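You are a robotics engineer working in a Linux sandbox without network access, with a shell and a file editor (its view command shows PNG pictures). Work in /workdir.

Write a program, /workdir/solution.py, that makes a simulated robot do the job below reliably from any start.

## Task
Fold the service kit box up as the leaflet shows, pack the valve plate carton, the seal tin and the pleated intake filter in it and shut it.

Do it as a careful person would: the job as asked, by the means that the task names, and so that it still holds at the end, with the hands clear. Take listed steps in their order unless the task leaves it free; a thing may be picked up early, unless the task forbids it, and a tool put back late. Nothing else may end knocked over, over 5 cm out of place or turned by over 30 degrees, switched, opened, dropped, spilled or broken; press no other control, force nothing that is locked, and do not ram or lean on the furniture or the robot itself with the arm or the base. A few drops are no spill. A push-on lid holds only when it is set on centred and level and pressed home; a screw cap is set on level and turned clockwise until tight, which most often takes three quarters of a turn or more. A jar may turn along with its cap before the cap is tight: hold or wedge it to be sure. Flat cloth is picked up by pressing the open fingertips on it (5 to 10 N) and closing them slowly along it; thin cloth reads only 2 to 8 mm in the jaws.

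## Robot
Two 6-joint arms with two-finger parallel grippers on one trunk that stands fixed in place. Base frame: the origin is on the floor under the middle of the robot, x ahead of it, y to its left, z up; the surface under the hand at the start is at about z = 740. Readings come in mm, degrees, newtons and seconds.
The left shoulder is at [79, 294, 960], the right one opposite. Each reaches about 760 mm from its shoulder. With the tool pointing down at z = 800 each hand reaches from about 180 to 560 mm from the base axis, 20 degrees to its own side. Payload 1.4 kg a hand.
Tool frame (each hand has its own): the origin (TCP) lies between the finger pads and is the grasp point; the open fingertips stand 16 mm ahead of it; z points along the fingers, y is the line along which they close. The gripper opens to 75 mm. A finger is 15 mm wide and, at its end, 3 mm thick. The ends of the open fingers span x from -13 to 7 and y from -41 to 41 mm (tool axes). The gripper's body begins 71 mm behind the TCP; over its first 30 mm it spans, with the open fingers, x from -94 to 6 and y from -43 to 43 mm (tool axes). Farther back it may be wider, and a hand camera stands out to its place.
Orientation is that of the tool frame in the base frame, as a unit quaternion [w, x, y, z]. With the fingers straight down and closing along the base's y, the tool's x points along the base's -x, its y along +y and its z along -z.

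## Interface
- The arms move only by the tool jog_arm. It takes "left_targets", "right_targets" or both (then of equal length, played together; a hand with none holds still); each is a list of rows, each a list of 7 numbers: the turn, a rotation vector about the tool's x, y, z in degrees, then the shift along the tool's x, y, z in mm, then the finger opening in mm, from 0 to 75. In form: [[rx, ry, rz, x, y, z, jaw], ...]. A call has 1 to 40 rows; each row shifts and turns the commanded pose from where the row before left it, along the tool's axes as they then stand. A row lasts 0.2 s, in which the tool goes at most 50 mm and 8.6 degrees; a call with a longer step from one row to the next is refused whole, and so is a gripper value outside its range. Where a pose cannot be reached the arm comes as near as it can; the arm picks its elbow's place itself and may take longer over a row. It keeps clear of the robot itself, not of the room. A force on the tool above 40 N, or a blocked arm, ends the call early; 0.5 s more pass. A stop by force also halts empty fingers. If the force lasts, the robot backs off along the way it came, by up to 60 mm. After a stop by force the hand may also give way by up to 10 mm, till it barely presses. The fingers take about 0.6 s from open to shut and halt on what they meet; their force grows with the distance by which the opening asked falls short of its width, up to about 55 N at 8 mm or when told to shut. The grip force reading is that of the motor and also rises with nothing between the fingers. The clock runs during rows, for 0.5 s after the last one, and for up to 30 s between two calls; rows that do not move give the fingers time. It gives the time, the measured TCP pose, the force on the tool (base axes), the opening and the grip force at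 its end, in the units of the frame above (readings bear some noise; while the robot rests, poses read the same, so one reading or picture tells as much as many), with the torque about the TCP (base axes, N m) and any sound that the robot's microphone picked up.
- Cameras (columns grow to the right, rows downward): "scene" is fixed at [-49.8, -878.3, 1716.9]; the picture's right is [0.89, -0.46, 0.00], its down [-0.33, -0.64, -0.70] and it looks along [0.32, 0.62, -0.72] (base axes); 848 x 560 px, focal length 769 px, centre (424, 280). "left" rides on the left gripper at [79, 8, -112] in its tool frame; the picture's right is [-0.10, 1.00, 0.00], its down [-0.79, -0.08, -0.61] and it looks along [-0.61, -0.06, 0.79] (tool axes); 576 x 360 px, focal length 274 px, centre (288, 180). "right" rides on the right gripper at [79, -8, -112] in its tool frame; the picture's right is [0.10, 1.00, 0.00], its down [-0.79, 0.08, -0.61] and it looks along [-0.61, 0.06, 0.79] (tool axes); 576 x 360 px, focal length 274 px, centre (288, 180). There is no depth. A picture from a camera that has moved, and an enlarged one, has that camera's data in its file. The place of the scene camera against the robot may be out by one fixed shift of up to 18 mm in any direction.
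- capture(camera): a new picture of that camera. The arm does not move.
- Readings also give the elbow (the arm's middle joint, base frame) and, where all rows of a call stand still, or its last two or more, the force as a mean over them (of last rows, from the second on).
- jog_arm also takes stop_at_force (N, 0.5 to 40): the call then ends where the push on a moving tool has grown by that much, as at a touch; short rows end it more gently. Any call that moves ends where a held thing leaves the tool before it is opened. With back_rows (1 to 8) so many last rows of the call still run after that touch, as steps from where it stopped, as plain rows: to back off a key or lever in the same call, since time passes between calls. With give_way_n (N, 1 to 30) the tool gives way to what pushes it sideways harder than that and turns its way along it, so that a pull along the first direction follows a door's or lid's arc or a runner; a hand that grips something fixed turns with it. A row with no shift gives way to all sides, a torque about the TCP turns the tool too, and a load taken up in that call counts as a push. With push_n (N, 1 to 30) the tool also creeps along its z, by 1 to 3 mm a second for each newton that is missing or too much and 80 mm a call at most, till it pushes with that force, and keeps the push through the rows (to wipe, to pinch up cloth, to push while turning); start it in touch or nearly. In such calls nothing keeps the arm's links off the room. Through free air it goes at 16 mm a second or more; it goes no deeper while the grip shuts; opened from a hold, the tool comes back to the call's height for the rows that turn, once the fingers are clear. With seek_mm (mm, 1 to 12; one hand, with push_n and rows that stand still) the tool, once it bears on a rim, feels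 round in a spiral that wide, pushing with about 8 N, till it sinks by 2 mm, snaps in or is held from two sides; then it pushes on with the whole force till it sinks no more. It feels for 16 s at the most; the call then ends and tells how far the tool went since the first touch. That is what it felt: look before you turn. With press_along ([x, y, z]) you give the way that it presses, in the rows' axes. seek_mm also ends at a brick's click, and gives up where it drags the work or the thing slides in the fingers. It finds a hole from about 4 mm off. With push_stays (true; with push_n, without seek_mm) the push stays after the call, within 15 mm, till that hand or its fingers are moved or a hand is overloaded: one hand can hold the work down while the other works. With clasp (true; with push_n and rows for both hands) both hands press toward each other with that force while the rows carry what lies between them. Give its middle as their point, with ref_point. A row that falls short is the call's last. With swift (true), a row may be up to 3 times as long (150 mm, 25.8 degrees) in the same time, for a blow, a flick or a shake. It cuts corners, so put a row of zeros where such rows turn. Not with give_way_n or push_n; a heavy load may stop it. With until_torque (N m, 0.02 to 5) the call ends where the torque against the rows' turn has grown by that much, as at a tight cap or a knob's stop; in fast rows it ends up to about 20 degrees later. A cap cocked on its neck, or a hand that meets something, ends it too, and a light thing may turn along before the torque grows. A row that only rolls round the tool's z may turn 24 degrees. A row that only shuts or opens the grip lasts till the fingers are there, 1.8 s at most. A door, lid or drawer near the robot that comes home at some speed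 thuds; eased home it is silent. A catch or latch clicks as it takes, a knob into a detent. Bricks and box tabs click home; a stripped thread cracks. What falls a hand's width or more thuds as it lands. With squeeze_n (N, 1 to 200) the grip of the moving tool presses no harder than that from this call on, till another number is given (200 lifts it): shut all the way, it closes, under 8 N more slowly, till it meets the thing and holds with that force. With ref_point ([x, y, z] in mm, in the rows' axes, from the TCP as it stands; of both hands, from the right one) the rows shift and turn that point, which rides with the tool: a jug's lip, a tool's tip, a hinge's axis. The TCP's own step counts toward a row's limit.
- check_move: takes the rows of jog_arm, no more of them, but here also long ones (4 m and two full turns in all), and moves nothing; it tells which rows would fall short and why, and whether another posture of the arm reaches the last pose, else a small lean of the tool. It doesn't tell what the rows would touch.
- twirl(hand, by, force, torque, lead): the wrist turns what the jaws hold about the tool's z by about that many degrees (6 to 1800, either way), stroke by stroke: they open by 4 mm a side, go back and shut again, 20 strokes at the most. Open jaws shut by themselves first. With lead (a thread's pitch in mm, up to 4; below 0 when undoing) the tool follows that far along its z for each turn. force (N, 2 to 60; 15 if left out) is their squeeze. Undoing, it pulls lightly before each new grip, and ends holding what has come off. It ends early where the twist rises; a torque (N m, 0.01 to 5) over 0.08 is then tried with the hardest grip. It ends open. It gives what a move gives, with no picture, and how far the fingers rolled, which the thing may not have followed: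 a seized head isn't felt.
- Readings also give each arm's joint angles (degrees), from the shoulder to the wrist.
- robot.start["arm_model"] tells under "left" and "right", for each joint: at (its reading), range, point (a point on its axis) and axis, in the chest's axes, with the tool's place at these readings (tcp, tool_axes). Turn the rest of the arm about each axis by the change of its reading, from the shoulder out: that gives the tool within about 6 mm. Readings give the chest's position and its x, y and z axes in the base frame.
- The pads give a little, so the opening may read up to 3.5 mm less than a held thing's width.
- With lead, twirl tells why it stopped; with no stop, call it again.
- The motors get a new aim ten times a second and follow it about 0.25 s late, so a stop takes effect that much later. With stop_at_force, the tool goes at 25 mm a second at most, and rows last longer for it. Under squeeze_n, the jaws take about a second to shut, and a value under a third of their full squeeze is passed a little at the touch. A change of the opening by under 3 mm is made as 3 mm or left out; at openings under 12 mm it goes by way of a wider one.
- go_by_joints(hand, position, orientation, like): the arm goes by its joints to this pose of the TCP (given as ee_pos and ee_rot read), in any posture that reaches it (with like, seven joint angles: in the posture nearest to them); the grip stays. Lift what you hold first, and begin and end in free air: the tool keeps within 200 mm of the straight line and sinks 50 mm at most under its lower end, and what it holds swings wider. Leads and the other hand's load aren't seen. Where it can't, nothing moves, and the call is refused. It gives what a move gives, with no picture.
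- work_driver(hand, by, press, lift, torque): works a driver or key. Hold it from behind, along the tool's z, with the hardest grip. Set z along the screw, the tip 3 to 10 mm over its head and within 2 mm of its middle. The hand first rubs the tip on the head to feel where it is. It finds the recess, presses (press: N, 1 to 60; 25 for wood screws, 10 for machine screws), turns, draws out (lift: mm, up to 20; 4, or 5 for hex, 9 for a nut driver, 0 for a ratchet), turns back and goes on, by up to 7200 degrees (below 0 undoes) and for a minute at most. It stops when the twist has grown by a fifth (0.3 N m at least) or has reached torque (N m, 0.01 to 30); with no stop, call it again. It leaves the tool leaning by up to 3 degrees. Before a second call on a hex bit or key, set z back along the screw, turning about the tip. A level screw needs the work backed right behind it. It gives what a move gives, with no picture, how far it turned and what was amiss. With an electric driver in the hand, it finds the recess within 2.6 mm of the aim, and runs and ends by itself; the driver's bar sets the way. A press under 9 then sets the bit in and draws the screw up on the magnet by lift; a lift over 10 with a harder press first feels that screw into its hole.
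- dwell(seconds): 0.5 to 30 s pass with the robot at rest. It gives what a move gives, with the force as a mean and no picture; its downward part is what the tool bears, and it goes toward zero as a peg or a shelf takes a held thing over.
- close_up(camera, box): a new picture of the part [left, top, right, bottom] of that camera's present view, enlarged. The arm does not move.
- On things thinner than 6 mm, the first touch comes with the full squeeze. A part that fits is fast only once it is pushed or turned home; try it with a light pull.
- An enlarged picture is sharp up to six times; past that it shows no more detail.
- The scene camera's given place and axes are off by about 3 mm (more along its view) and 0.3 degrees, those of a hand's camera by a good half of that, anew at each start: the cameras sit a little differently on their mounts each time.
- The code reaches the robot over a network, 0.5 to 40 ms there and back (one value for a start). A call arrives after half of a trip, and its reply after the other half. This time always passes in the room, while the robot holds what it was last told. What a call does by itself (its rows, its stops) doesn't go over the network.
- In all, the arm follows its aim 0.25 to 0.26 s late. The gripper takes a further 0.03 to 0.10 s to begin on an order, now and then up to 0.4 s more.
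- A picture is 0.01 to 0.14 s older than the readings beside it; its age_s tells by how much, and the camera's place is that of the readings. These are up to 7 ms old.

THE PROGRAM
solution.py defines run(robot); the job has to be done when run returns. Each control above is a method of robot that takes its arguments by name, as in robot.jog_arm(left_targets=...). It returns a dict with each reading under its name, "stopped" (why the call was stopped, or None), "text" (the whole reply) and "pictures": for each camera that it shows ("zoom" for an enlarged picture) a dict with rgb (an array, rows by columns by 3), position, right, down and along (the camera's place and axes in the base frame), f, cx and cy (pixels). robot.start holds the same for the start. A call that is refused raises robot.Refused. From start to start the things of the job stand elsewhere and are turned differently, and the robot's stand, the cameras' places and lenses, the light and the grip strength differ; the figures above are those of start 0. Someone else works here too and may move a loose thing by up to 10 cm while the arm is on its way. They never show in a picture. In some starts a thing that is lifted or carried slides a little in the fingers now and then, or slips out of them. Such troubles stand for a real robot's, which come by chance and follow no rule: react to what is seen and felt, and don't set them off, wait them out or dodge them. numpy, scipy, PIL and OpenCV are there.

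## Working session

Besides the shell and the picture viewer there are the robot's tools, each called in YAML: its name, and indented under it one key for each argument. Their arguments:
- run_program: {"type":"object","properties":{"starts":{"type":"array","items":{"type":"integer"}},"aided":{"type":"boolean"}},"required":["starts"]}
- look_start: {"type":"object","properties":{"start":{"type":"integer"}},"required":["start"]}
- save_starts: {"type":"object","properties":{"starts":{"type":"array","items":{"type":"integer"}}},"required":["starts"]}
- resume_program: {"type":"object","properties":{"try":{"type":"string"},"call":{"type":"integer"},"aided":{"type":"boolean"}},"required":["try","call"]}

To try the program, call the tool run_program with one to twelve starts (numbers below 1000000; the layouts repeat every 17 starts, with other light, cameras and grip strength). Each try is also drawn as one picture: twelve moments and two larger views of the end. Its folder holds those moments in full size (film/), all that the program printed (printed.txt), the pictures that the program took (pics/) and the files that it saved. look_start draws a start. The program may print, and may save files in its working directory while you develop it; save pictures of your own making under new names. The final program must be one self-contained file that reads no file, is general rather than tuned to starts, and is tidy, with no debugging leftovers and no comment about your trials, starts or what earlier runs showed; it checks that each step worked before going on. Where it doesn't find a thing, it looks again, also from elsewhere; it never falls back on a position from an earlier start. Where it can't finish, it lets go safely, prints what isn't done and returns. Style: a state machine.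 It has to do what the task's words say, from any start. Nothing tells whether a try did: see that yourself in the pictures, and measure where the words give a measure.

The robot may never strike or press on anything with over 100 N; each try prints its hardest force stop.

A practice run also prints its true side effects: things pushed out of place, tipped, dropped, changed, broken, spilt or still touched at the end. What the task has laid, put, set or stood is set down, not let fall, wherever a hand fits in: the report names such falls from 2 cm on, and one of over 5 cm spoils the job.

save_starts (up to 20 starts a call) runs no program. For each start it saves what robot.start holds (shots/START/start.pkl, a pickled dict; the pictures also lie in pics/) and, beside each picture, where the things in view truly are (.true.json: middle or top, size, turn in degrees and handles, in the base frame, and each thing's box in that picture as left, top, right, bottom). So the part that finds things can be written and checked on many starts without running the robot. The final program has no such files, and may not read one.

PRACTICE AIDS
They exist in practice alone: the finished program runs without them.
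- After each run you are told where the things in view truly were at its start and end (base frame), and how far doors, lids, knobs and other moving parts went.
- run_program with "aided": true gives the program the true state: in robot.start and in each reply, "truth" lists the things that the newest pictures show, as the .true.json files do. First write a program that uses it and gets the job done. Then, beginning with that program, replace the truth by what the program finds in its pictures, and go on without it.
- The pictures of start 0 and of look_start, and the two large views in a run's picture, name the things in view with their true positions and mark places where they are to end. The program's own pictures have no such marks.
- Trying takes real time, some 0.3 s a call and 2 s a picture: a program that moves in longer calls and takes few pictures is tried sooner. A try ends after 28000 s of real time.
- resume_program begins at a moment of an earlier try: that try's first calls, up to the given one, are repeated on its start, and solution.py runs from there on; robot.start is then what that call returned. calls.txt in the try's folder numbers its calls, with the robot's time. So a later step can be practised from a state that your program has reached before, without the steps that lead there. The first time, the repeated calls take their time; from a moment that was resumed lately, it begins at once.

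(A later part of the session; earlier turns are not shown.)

```bash
cd /workdir; ls; wc -l src/*.py dev/*.py
```

```text
bak
build.py
dev
mont.py
pics
runs
shots
solution.py
src
start0
v
   228 src/p1.py
   401 src/p2.py
   246 src/p3.py
   179 src/p4.py
   571 src/p5.py
   118 dev/card.py
   151 dev/core.py
    67 dev/dbg.py
    53 dev/dry.py
    33 dev/ft.py
     8 dev/jl.py
   194 dev/job.py
     9 dev/lay.py
     9 dev/lg.py
   107 dev/lib.py
    29 dev/off.py
   145 dev/rig.py
    15 dev/sv.py
     8 dev/t1.py
    14 dev/t2.py
    15 dev/t3.py
    18 dev/t4.py
    21 dev/t5.py
    91 dev/tail.py
    26 dev/vt.py
  2756 total
```

```bash
cd /workdir; cat src/p1*.py src/p2*.py
```

```text
"""Fold the service kit box, pack the carton, the tin and the filter in it and shut it.

Lengths are in mm, angles in degrees and forces in N. The box's frame lies on the table under the
middle of its bottom, with +y toward the lid and -y toward the front wall.
"""
import collections
import contextlib
import copy
import itertools
import math
import re

import cv2
import numpy as np
from scipy.spatial.transform import Rotation

HANDS = ('left', 'right')
TABLE = 740.0
TIP = np.array([0, 0, 16.0])  # the fingertips' middle in the tool frame


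class Trouble(Exception):
    """A step did not go as planned."""


def require(ok, why):
    if not ok:
        raise Trouble(why)


# ---------------------------------------------------------------- geometry

def sin(angle):
    return math.sin(math.radians(angle))


def cos(angle):
    return math.cos(math.radians(angle))


def slope(rise, run):
    return math.degrees(math.atan2(rise, run))


def wrap(angle):
    return (angle + 180) % 360 - 180


def norm(v):
    return float(np.linalg.norm(v))


def unit(v):
    return np.asarray(v, float) / norm(v)


def turn(rotvec):
    return Rotation.from_rotvec(np.radians(rotvec)).as_matrix()


def turn_between(a, b):
    """The rotation vector from pose a to pose b, in a's axes."""
    return np.degrees(Rotation.from_matrix(a[:3, :3].T @ b[:3, :3]).as_rotvec())


def pose(rotation, position):
    result = np.eye(4)
    result[:3, :3], result[:3, 3] = rotation, position
    return result


def pose_from_axes(axes, position):
    return pose(Rotation.from_matrix(np.column_stack(axes)).as_matrix(), position)


def on_table(x, y, yaw):
    return pose(turn([0, 0, yaw]), [x, y, TABLE])


def about(point, rotvec):
    rotation = turn(rotvec)
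    return pose(rotation, point - rotation @ np.asarray(point, float))


def inverse(frame):
    return pose(frame[:3, :3].T, -frame[:3, :3].T @ frame[:3, 3])


def apply(frame, points):
    return np.asarray(points, float) @ frame[:3, :3].T + frame[:3, 3]


def shifted(frame, shift):
    return pose(frame[:3, :3], frame[:3, 3] + shift)


def blend(a, b, t):
    return pose(a[:3, :3] @ turn(t * turn_between(a, b)), a[:3, 3] + t * (b[:3, 3] - a[:3, 3]))


def at_height(outline, z):
    return np.c_[outline, np.full(len(outline), z)]


class Chain:
    """One arm's kinematics, by its six moving joints."""

    MOVING = [0, 1, 3, 4, 5, 6]

    def __init__(self, start, hand):
        model, chest = start['arm_model'][hand], np.array(start['chest position'])
        self.zero = np.array(model['at'])[self.MOVING]
        self.points = np.array(model['point'])[self.MOVING] + chest
        self.axes = np.array([unit(model['axis'][i]) for i in self.MOVING])
        self.low, self.high = np.array(model['range'])[self.MOVING].T
        self.tool = pose_from_axes(model['tool_axes'], model['tcp'] + chest)

    def links(self, joints):
        """The tool's pose and its Jacobian (shift, then turn, per radian)."""
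        turns = turn(self.axes * (joints - self.zero)[:, None])
        link, points, axes = np.eye(4), [], []
        for point, axis, rotation in zip(self.points, self.axes, turns):
            points.append(apply(link, point))
            axes.append(link[:3, :3] @ axis)
            link = link @ pose(rotation, point - rotation @ point)
        tool = link @ self.tool
        return tool, np.c_[np.cross(axes, tool[:3, 3] - points), axes].T

    def forward(self, joints):
        return self.links(joints)[0]

    def solve(self, goal, joints, offset=0):
        """The joints, from these on, that come nearest to the goal, and by how much they miss."""
        for _ in range(40):
            tool, jacobian = self.links(joints + offset)
            swing = tool[:3, :3] @ np.radians(turn_between(tool, goal))
            error = np.r_[goal[:3, 3] - tool[:3, 3], 200 * swing]
            if norm(error) < 0.05:
                break
            jacobian[3:] *= 200
            normal = jacobian.T @ jacobian + 100 * np.eye(6)
            step = np.degrees(np.linalg.solve(normal, jacobian.T @ error))
            joints = np.clip(joints + step * min(1, 20 / abs(step).max()), self.low, self.high)
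        return joints, norm(error)


# ---------------------------------------------------------------- the blank and the items

def both_halves(right):
    return right + mirrored(right)


def mirrored(outline):
    return [(-x, y) for x, y in outline[::-1]]


CARD = 3.0
SIDE = [(86.5, -68.2), (135, -68.2), (135, 68.2), (86.5, 68.2)]
FRONT_EAR = [(90, -68.2), (90, -127), (123.3, -127), (133.2, -107.2), (133.2, -68.2)]
BACK_EAR = [(90, 68.2), (133.2, 68.2), (133.2, 105), (123.3, 124.8), (90, 124.8)]
WING = [(82, 127), (91, 128.7), (98.5, 134), (106.5, 143), (114.5, 155), (122.3, 171),
        (122.3, 232.3), (82, 248)]
INNER = [(30, -172), (32, -175), (63, -175), (65, -172), (81, -172), (84.3, -126.6)]

# name: the panel that it hangs on, a point on its crease, the crease's axis, its flat outline
PANELS = {
    'base': (None, (0, 0), (1, 0), both_halves([(86.5, -71.6), (86.5, 71.6)])),
    'front': ('base', (0, -71.6), (-1, 0), both_halves([(87.8, -119.6), (87.8, -71.6)])),
    'top': ('front', (0, -119.6), (-1, 0), both_halves([(84.5, -126.6), (84.5, -119.6)])),
    'inner': ('top', (0, -126.6), (-1, 0), both_halves(INNER)),
    'back': ('base', (0, 71.6), (1, 0), both_halves([(87, 71.6), (87, 120.5)])),
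    'lid': ('back', (0, 119.7), (1, 0), both_halves([(83, 119.7), (83, 254.5)])),
    'flap': ('lid', (0, 252.4), (1, 0), both_halves([(78, 252.4), (65.6, 294.2)])),
    'side+': ('base', (86.5, 0), (0, -1), SIDE),
    'side-': ('base', (-86.5, 0), (0, 1), mirrored(SIDE)),
    'front ear+': ('side+', (111, -68.2), (-1, 0), FRONT_EAR),
    'front ear-': ('side-', (-111, -68.2), (-1, 0), mirrored(FRONT_EAR)),
    'back ear+': ('side+', (111, 68.2), (1, 0), BACK_EAR),
    'back ear-': ('side-', (-111, 68.2), (1, 0), mirrored(BACK_EAR)),
    'wing+': ('lid', (82, 186), (0, -1), WING),
    'wing-': ('lid', (-82, 186), (0, 1), mirrored(WING)),
}
CREASES = list(PANELS)[1:]


def signed(name, sign):
    return name + ('+' if sign > 0 else '-')


def disc(radius):
    return [(radius * cos(a), radius * sin(a)) for a in range(0, 360, 15)]


# name: outline from above, height, width between the fingers
ITEMS = {
    'carton': ([(46, 29), (-46, 29), (-46, -29), (46, -29)], 18, 58),
    'tin': (disc(26.5), 20, 53),
    'filter': (disc(23), 22, 46),
}


def panel_frames(angles):
    """Where each panel's flat outline goes in the box's frame at these crease angles."""
    frames = {'base': np.eye(4)}
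    for name in CREASES:
        parent, point, axis, _ = PANELS[name]
        bend = np.array([*axis, 0.0]) * angles.get(name, 0)
        frames[name] = frames[parent] @ about([*point, CARD / 2], bend)
    return frames


def carried_by(name):
    """A panel and all that hang on it."""
    return [name] + [m for child in CREASES if PANELS[child][0] == name for m in carried_by(child)]


def along_outline(outline, spacing):
    """Evenly spaced points along an outline, and its direction at each."""
    corners, points, directions = at_height(outline, 0), [], []
    for a, b in zip(corners, corners[1:]):
        count = int(norm(b - a) / spacing)
        points += [a + (b - a) * (i + 0.5) / count for i in range(count)]
        directions += [unit(b - a)] * count
    return np.array(points), np.array(directions)


EDGES = {name: along_outline(panel[3] + panel[3][:1], 4) for name, panel in PANELS.items()}
MOVES_WITH = np.array([[name in carried_by(crease) for crease in CREASES] for name in PANELS])


# ---------------------------------------------------------------- pictures

def ramp(value, zero, one):
    return np.clip((value - zero) / (one - zero), 0, 1)


def sample(image, pixels):
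    grid = np.asarray(pixels, 'f4').reshape(len(pixels), -1, 2)
    return cv2.remap(image, grid[..., 0], grid[..., 1], cv2.INTER_LINEAR).reshape(pixels.shape[:-1])


class Picture:
    """A hand camera's picture, taken with open jaws and sorted by colour."""

    # the open gripper as the left camera sees it
    GRIPPER = np.array([(214, 151), (97, 270), (155, 359), (449, 359), (507, 278), (468, 226),
                        (360, 139), (358, 160), (373, 268), (300, 274), (290, 305), (224, 310),
                        (222, 175)])
    # the outline of one open finger's end in the tool frame
    FINGER = np.array([(-12.5, 37.5, 8.5), (-4, 37.5, 16.8), (5.6, 37.5, 15.6), (5.5, 40.5, 16.1),
                       (5.5, 45, -8.8)])
    SHIFTS = np.dstack(np.meshgrid(*[np.arange(-12, 12.1, 0.25)] * 2)).reshape(-1, 2)

    def __init__(self, hand, data):
        self.hand, self.focal = hand, data['f']
        self.centre = np.array([data['cx'], data['cy']]) - 0.5
        self.read = pose_from_axes([data[k] for k in ('right', 'down', 'along')], data['position'])
        self.camera = self.read
        self.shape = data['rgb'].shape[:2]
        gripper = self.GRIPPER if hand == 'left' else self.GRIPPER * [-1, 1] + [575, 0]
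        hidden = cv2.fillPoly(np.zeros(self.shape, 'u1'), [gripper.astype('i4')], 1)
        self.open = (1 - cv2.dilate(hidden, np.ones((19, 19)))).astype('f4')

        rgb = cv2.GaussianBlur(data['rgb'].astype('f4'), (0, 0), 0.8)
        grey = rgb[320:350, 220:360].mean((0, 1))  # the gripper's body gives the white balance
        r, g, b = (rgb * (grey.mean() / grey).astype('f4')).transpose(2, 0, 1)
        total = r + g + b + 15
        self.light, self.green = g, g - r
        self.mat = ramp((g - r) / total, 0.02, 0.09) * ramp((g - b) / total, -0.01, 0.02)
        self.card = ramp((r - g) / total, 0.02, 0.045) * ramp((r - b) / total, 0.06, 0.1)
        self.amber = ramp((g - b) / total, 0.08, 0.13) * (r > g)
        dark = ramp(total / (3 * grey.mean() + 15), 1.7, 1.4) * ramp(abs(g - r) / total, 0.05, 0.03)
        self.cues = {'carton': ramp((b - r) / total, 0.18, 0.26) * ramp((b - g) / total, 0.04, 0.1),
                     'tin': ramp((r - g) / total, 0.17, 0.24) * ramp((g - b) / total, 0.08, 0.04),
                     'filter': dark * self.open}

    def project(self, points):
        """Pixels of points in the camera's frame."""
        return points[..., :2] / np.maximum(points[..., 2:], 5) * self.focal + self.centre

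    def finger_match(self, corners, side):
        """For each shift, how well a finger's outline (camera frame) lies on a dark to light edge."""
        points, directions = along_outline(self.project(corners), 1.5)
        normals = side * directions[:, 1::-1] * [1, -1]
        pixels = points[:, :2] + self.SHIFTS[:, None]
        step = sample(self.light, pixels + normals) - sample(self.light, pixels - normals)
        return np.clip(step, -20, 20).mean(1)

    def on_plane(self, pixel, z):
        ray = self.camera[:3, :3] @ [*((pixel - self.centre) / self.focal), 1]
        return (self.camera[:3, 3] + ray * (z - self.camera[2, 3]) / min(ray[2], -1e-3))[:2]

    def from_above(self, image, grid):
        """An image's values at the grid's points on the table."""
        return sample(image, self.project(apply(inverse(self.camera), grid)))

    def paint(self, mask, points, hull=False):
        """Fill a polygon that is given in the camera's frame, as far as it is before the lens."""
        if points[:, 2].min() < 20:
            kept = []
            for a, b in zip(points, np.roll(points, -1, 0)):
                if a[2] >= 20:
                    kept.append(a)
                if (a[2] >= 20) != (b[2] >= 20):
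                    kept.append(a + (b - a) * (20 - a[2]) / (b[2] - a[2]))
            points = np.array(kept)
        if len(points):
            pixels = np.round(self.project(points) * 16).astype('i4')
            cv2.fillPoly(mask, [cv2.convexHull(pixels) if hull else pixels], 255, shift=4)
        return mask

    def silhouette(self, view, angles, names=PANELS):
        """The mask of these panels; view takes the box's frame to the camera's."""
        frames, mask = panel_frames(angles), np.zeros(self.shape, 'u1')
        for name in names:
            for z in (0, CARD / 2, CARD):
                self.paint(mask, apply(view @ frames[name], at_height(PANELS[name][3], z)))
        return mask

    def outline(self, view, angles):
        """Points on the box's silhouette: their panels, places on them, pixels and normals."""
        frames, mask, found = panel_frames(angles), self.silhouette(view, angles), []
        for index, (name, (points, directions)) in enumerate(EDGES.items()):
            frame = view @ frames[name]
            low, high, ahead = (self.project(apply(frame, points + step))
                                for step in (0, [0, 0, CARD], directions))
            across = (ahead - low)[:, ::-1] * [1, -1]
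            across /= np.linalg.norm(across, axis=1, keepdims=True) + 1e-9
            for normals in (across, -across):
                upper = ((high - low) * normals).sum(1, keepdims=True) > 0
                pixels = np.where(upper, high, low)
                inside, near, far = (sample(mask, pixels + k * normals) for k in (-1.5, 2, 4))
                keep = (inside > 128) & (near < 60) & (far < 60) & (apply(frame, points)[:, 2] > 20)
                keep &= ((pixels > 4) & (pixels < np.array(self.shape[::-1]) - 5)).all(1)
                places = points + upper * [0, 0, CARD]
                found.append((np.full(keep.sum(), index), places[keep], pixels[keep], normals[keep]))
        return [np.concatenate(column) for column in zip(*found)]

    def edges_near(self, pixels, normals, reach):
        """How far along each normal the card gives way to the mat, and where it does at all."""
        steps = np.arange(-reach - 7, reach + 5.0)
        line = pixels[:, None] + steps[:, None] * normals[:, None]
        mat, card = (np.c_[np.zeros(len(line)), np.cumsum(sample(image, line), 1)]
                     for image in (self.mat, self.card))
        i = np.arange(7, len(steps) - 3)
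        score = (mat[:, i + 4] - 2 * mat[:, i] + mat[:, i - 4]) / 4
        score *= ramp(card[:, i] - card[:, i - 7], 0, 2.5)
        best = (score - 0.25 * abs(steps[i] - 0.5) / reach).argmax(1)
        fine = steps[i][best, None] - 0.5 + np.arange(-3, 3.1, 0.5)
        green = sample(self.green, pixels[:, None] + fine[..., None] * normals[:, None])
        weight = np.maximum(np.diff(green, axis=1), 0) ** 2 + 1e-9
        offsets = (weight * (fine[:, 1:] - 0.25)).sum(1) / weight.sum(1)
        return offsets, score[np.arange(len(line)), best] > 0.5

    def agreement(self, view, angles):
        """For each panel, how many outline points the picture bears out and how many it refutes."""
        panels, _, pixels, normals = self.outline(view, angles)
        right = wrong = np.zeros(0, bool)
        if len(panels):
            offsets, found = self.edges_near(pixels, normals, 4)
            right = found & (abs(offsets) < 2)
            wrong = ~right & ((sample(self.mat, pixels - 3 * normals) > 0.6)
                              | (sample(self.card, pixels + 3 * normals) > 0.6))
        return [np.bincount(panels[which], minlength=len(PANELS)) for which in (right, wrong)]

    def best_angles(self, view, angles, doubt):
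        """The angles in doubt, near the expected ones, that cover most card and least mat."""
        own = carried_by(next(iter(doubt)))
        others = self.silhouette(view, angles, [name for name in PANELS if name not in own])
        gain = (self.card - self.mat) * (cv2.dilate(others, np.ones((5, 5))) == 0)
        step = (3, 6, 15)[len(doubt) - 1]
        tried = itertools.product(*[range(low, high + 1, step) for low, high in doubt.values()])
        tried = np.array([[angles[name] for name in doubt], *tried], float)
        masks = (self.silhouette(view, {**angles, **dict(zip(doubt, row))}, own) for row in tried)
        scores = np.array([cv2.mean(gain, mask)[0] * cv2.countNonZero(mask) for mask in masks])
        fitting = tried[scores > scores.max() - max(40, 0.04 * abs(scores.max()))]
        return dict(zip(doubt, min(fitting, key=lambda row: norm(row - tried[0]))))

    def box_guesses(self, around, angles, shift, swing):
        """The best few places (x, y, yaw) for the box within shift and swing of a place."""
        cell, half = 5, 68
        steps = np.arange(-half - shift // cell, half + shift // cell + 1) * cell
        grid = np.dstack([*np.meshgrid(around[0] + steps, around[1] + steps),
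                          np.full((len(steps),) * 2, TABLE)])
        evidence = self.from_above(self.card - self.mat, grid)
        eye, frames, guesses = self.camera[:3, 3], panel_frames(angles), []
        for yaw in around[2] + np.arange(-swing, swing + 1, 4):
            shadow = np.zeros((2 * half + 1,) * 2, 'f4')
            for name, panel in PANELS.items():
                points = apply(on_table(*around[:2], yaw) @ frames[name], at_height(panel[3], 1))
                stretch = (eye[2] - TABLE) / np.maximum(eye[2] - points[:, 2:], 30)
                cast = (eye + (points - eye) * stretch)[:, :2] - around[:2]
                cv2.fillPoly(shadow, [np.round(cast / cell + half).astype('i4')], 1)
            _, score, _, best = cv2.minMaxLoc(cv2.matchTemplate(evidence, shadow, cv2.TM_CCORR))
            guesses.append((score, *(around[:2] + steps[half + np.array(best)]), yaw))
        chosen = []
        for _, *place in sorted(guesses, reverse=True):
            if len(chosen) < 4 and all(abs(wrap(place[2] - other[2])) > 12 for other in chosen):
                chosen.append(np.array(place))
        return chosen

    def item_mask(self, name, place, grow=0, whole=True):
        """An item's silhouette at (x, y, yaw), or that of its top."""
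        outline, height, _ = ITEMS[name]
        outline = np.array(outline) * (1 + grow / norm(outline[0]))
        points = np.vstack([at_height(outline, z) for z in (height * (not whole), height)])
        points = apply(inverse(self.camera) @ on_table(*place), points)
        return self.paint(np.zeros(self.shape, 'u1'), points, hull=True) > 0

    def blobs(self, name):
        """Where on the table there are patches of an item's colour of about the right size."""
        cue = cv2.morphologyEx((self.cues[name] > 0.5).astype('u1'), cv2.MORPH_CLOSE, np.ones((5, 5)))
        _, _, stats, middles = cv2.connectedComponentsWithStats(cue)
        for area, middle in zip(stats[1:, cv2.CC_STAT_AREA], middles[1:]):
            spot = self.on_plane(middle, TABLE + ITEMS[name][1])
            if area > 20 and 130 < spot[0] < 720 and abs(spot[1]) < 660:
                if 0.05 < area / (self.item_mask(name, [*spot, 0]).sum() + 1) < 1.8:
                    yield spot

    def sightings(self, name):
        """The places (x, y, yaw) where an item shows, each with its size in pixels."""
        cue, found = self.cues[name], []
        ground = np.minimum(self.mat + self.card * (1 - cue), 1)
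        thing = (1 - 2 * ground) * self.open
        # the wall of the tin mirrors the mat, and that of the filter is the colour of card
        whole = name == 'carton'
        moves = np.vstack([np.zeros(3), np.eye(3), -np.eye(3)])

        def score(place):
            return thing[self.item_mask(name, place, whole=whole)].sum()

        for spot in self.blobs(name):
            place = max((np.array([*spot, yaw]) for yaw in range(0, 180, 15 if whole else 180)), key=score)
            for step in (8, 8, 8, 4, 4, 4, 2, 2, 2, 1, 1, 1):
                place = max(place + step * moves * [1, 1, whole], key=score)
            inside = self.item_mask(name, place, whole=whole)
            ring = self.item_mask(name, place, 12) & ~self.item_mask(name, place, 4)
            size, border = inside.sum(), inside[[0, -1]].any() or inside[:, [0, -1]].any()
            if border or not size or self.open[inside].mean() < 0.75:
                continue
            alone = (ground * self.open)[ring].sum() > 0.6 * self.open[ring].sum()
            pleats = name != 'filter' or self.amber[self.item_mask(name, place)].mean() > 0.02
            if alone and pleats and thing[inside].mean() > 0.25 and cue[inside].mean() > 0.1:
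                found.append((place, size))
        return sorted(found, key=lambda sighting: -sighting[1])


def true_mount(mount, pictures):
    """Correct the camera's place on the hand by where its pictures show the fingertips."""
    equations, shifts = [], []
    for side in (1, -1):
        corners = apply(inverse(mount), Picture.FINGER * [1, side, 1])
        match = sum(picture.finger_match(corners, side) for picture in pictures)
        x, y, z = corners.mean(0)
        equations += list(np.array([[1, 0, -x / z], [0, 1, -y / z]]) * pictures[0].focal / z)
        shifts += list(Picture.SHIFTS[match.argmax()])
    return mount @ pose(np.eye(3), -np.linalg.lstsq(equations, shifts, rcond=None)[0])


class Belief:
    """A Kalman filter over the box's place, its crease angles and the joints' reading errors.

    The state has 12 numbers for each arm (fixed errors, then those that change with the posture),
    the box's x, y and yaw, and the angles.
    """

    FIXED = np.array([1.5, 2.5, 3, 3.5, 2, 4])
    CHANGING = np.array([0.25, 0.3, 0.4, 0.6, 0.3, 0.6])
    PLACE, ANGLES = slice(24, 27), slice(27, None)

    def __init__(self, arms):
        self.arms, self.found, self.calibrated = arms, False, set()
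        self.doubts = {}  # by the first crease of a chain: the limits of angles that may be far off
        spread = np.r_[self.FIXED, self.CHANGING, self.FIXED, self.CHANGING, 300, 300, 90,
                       np.full(len(CREASES), 0.3)]
        self.state, self.covariance = np.zeros(len(spread)), np.diag(spread ** 2)
        self.state[self.PLACE] = 400, 0, 0

    @property
    def place(self):
        return self.state[self.PLACE].copy()

    @property
    def box(self):
        return on_table(*self.place)

    @property
    def angles(self):
        return dict(zip(CREASES, self.state[self.ANGLES]))

    def doubt(self, limits):
        self.doubts[next(iter(limits))] = limits

    def expect(self, angles, spread, sure=False):
        """Replace what is known of these creases' angles."""
        for name, angle in angles.items():
            if sure:
                self.doubts.pop(name, None)
            i = self.ANGLES.start + CREASES.index(name)
            self.covariance[i] = self.covariance[:, i] = 0
            self.state[i], self.covariance[i, i] = angle, spread ** 2

    def disturb(self, shift, swing, place=None):
        """The box may have moved by about this much, from where it was or from a new place."""
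        self.covariance[self.PLACE, self.PLACE] += np.diag([shift, shift, swing]) ** 2
        if place is not None:
            self.state[self.PLACE] = *place[:2], self.place[2] + wrap(place[2] - self.place[2])

    def errors(self, hand, state):
        return state[12 * HANDS.index(hand):][:12].reshape(2, 6).sum(0)

    def camera(self, picture, state):
        arm = self.arms[picture.hand]
        return arm.chain.forward(picture.joints + self.errors(picture.hand, state)) @ arm.lens

    def view(self, picture, state):
        view = inverse(self.camera(picture, state)) @ on_table(*state[self.PLACE])
        return view, dict(zip(CREASES, state[self.ANGLES]))

    def advance(self, picture):
        """Let what may have changed since the last picture grow less certain."""
        arm = self.arms[picture.hand]
        picture.joints = arm.chain.solve(picture.read @ inverse(arm.mount), arm.joints)[0]
        moved, arm.last_seen = picture.joints - arm.last_seen, picture.joints
        kept = np.exp(-abs(moved) / 25 - norm(moved) / 60)
        i = np.arange(6) + 6 + 12 * HANDS.index(picture.hand)
        self.state[i] *= kept
        self.covariance[i] *= kept[:, None]
        self.covariance[:, i] *= kept
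        self.covariance[i, i] += (1 - kept ** 2) * self.CHANGING ** 2
        creep = np.where(self.state[self.ANGLES] > 5, 1.5, 0.4)
        self.covariance[self.ANGLES, self.ANGLES] += np.diag(creep ** 2)
        self.disturb(1, 0.3)

    def residuals(self, picture, state, panels, places, targets, normals):
        """How far the outline points are from their edges, and how that goes with the state."""
        view, angles = self.view(picture, state)
        frames = np.array([view @ frame for frame in panel_frames(angles).values()])
        points = np.einsum('nij,nj->ni', frames[panels, :3], at_height(places, 1))
        pull = np.c_[normals, -(normals * points[:, :2]).sum(1) / points[:, 2]]
        pull *= picture.focal / points[:, 2:]
        jacobian = np.zeros((len(points), len(state)))
        first, back = 12 * HANDS.index(picture.hand), inverse(view)
        for i in [*range(first, first + 6), 24, 25, 26]:
            nudged = self.view(picture, state + 0.01 * np.eye(len(state))[i])[0] @ back
            jacobian[:, i] = ((apply(nudged, points) - points) * pull).sum(1) / 0.01
        jacobian[:, first + 6:first + 12] = jacobian[:, first:first + 6]
        for i, name in enumerate(CREASES):
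            _, point, axis, _ = PANELS[name]
            lever = points - apply(frames[i + 1], [*point, CARD / 2])
            motion = np.cross(frames[i + 1, :3, :2] @ np.radians(axis), lever)
            jacobian[:, self.ANGLES.start + i] = (motion * pull).sum(1) * MOVES_WITH[panels, i]
        return ((picture.project(points) - targets) * normals).sum(1), jacobian

    def fit(self, picture, state, reaches):
        """Draw the model's outline onto the picture's edges, from this state on."""
        prior = information = np.linalg.inv(self.covariance)
        for reach in (*reaches, 6, 4, 3):
            panels, places, pixels, normals = picture.outline(*self.view(picture, state))
            if len(panels) < 10:
                break
            offsets, found = picture.edges_near(pixels, normals, reach)
            edges = [a[found] for a in (panels, places, pixels + offsets[:, None] * normals, normals)]
            scale = max(0.6, reach / 5)
            for _ in range(3):
                misses, jacobian = self.residuals(picture, state, *edges)
                weighted = jacobian.T / (1 + (misses / scale) ** 2) / (3 * scale) ** 2
                information = weighted @ jacobian + prior
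                pull = weighted @ misses + prior @ (state - self.state)
                state = state - np.linalg.solve(information, pull)
        right, wrong = picture.agreement(*self.view(picture, state))
        return Fit(state, np.linalg.inv(information), right, wrong)

    def refit(self, picture, fit):
        """Search the angles in doubt and fit again."""
        for doubt in self.doubts.values():
            state = fit.state.copy()
            self.expect(picture.best_angles(*self.view(picture, state), doubt), 6)
            for i in (self.ANGLES.start + CREASES.index(name) for name in doubt):
                state[i] = self.state[i]
            fit = self.fit(picture, state, (10,))
        return fit

    def update(self, picture):
        """Take in a picture. Returns whether the box was recognised."""
        self.advance(picture)
        picture.camera = self.camera(picture, self.state)
        before, best = (self.state.copy(), self.covariance.copy()), None
        for start in self.starting_points(picture):
            fit = self.refit(picture, self.fit(picture, *start))
            self.state = before[0].copy()
            if not best or fit.merit > best.merit + 10:
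                best = fit
            if best.sure and self.found:
                break
        if not best.sure or not self.found and best.right.sum() < 80:
            self.state, self.covariance = before
            return False
        self.state, self.covariance, self.found = best.state, best.covariance, True
        right = dict(zip(PANELS, best.right))
        self.doubts = {first: doubt for first, doubt in self.doubts.items()
                       if sum(right[name] for name in carried_by(first)) < 8}
        self.calibrated.add(picture.hand)
        self.arms[picture.hand].errors = self.errors(picture.hand, self.state)
        picture.camera = self.camera(picture, self.state)
        return True

    def starting_points(self, picture):
        """States to fit from: the expected one, then those with the box where a search finds it."""
        if self.found:
            yield self.state.copy(), (10,)
            yield self.state.copy(), (30, 18, 10)
        window = (140, 32) if self.found else (300, 180)
        guesses = picture.box_guesses(self.place, self.angles, *window)
        if picture.hand in self.calibrated:
            self.disturb(60, 20)
        for guess in guesses:
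            state = self.state.copy()
            state[self.PLACE] = guess
            yield state, (30, 18, 10)


class Fit:
    """A state fitted to a picture, with the outline points for and against it by panel."""

    def __init__(self, state, covariance, right, wrong):
        self.state, self.covariance, self.right, self.wrong = state, covariance, right, wrong
        self.merit = right.sum() - 2 * wrong.sum()
        self.sure = right.sum() >= 25 and wrong.sum() < 0.15 * right.sum()
```

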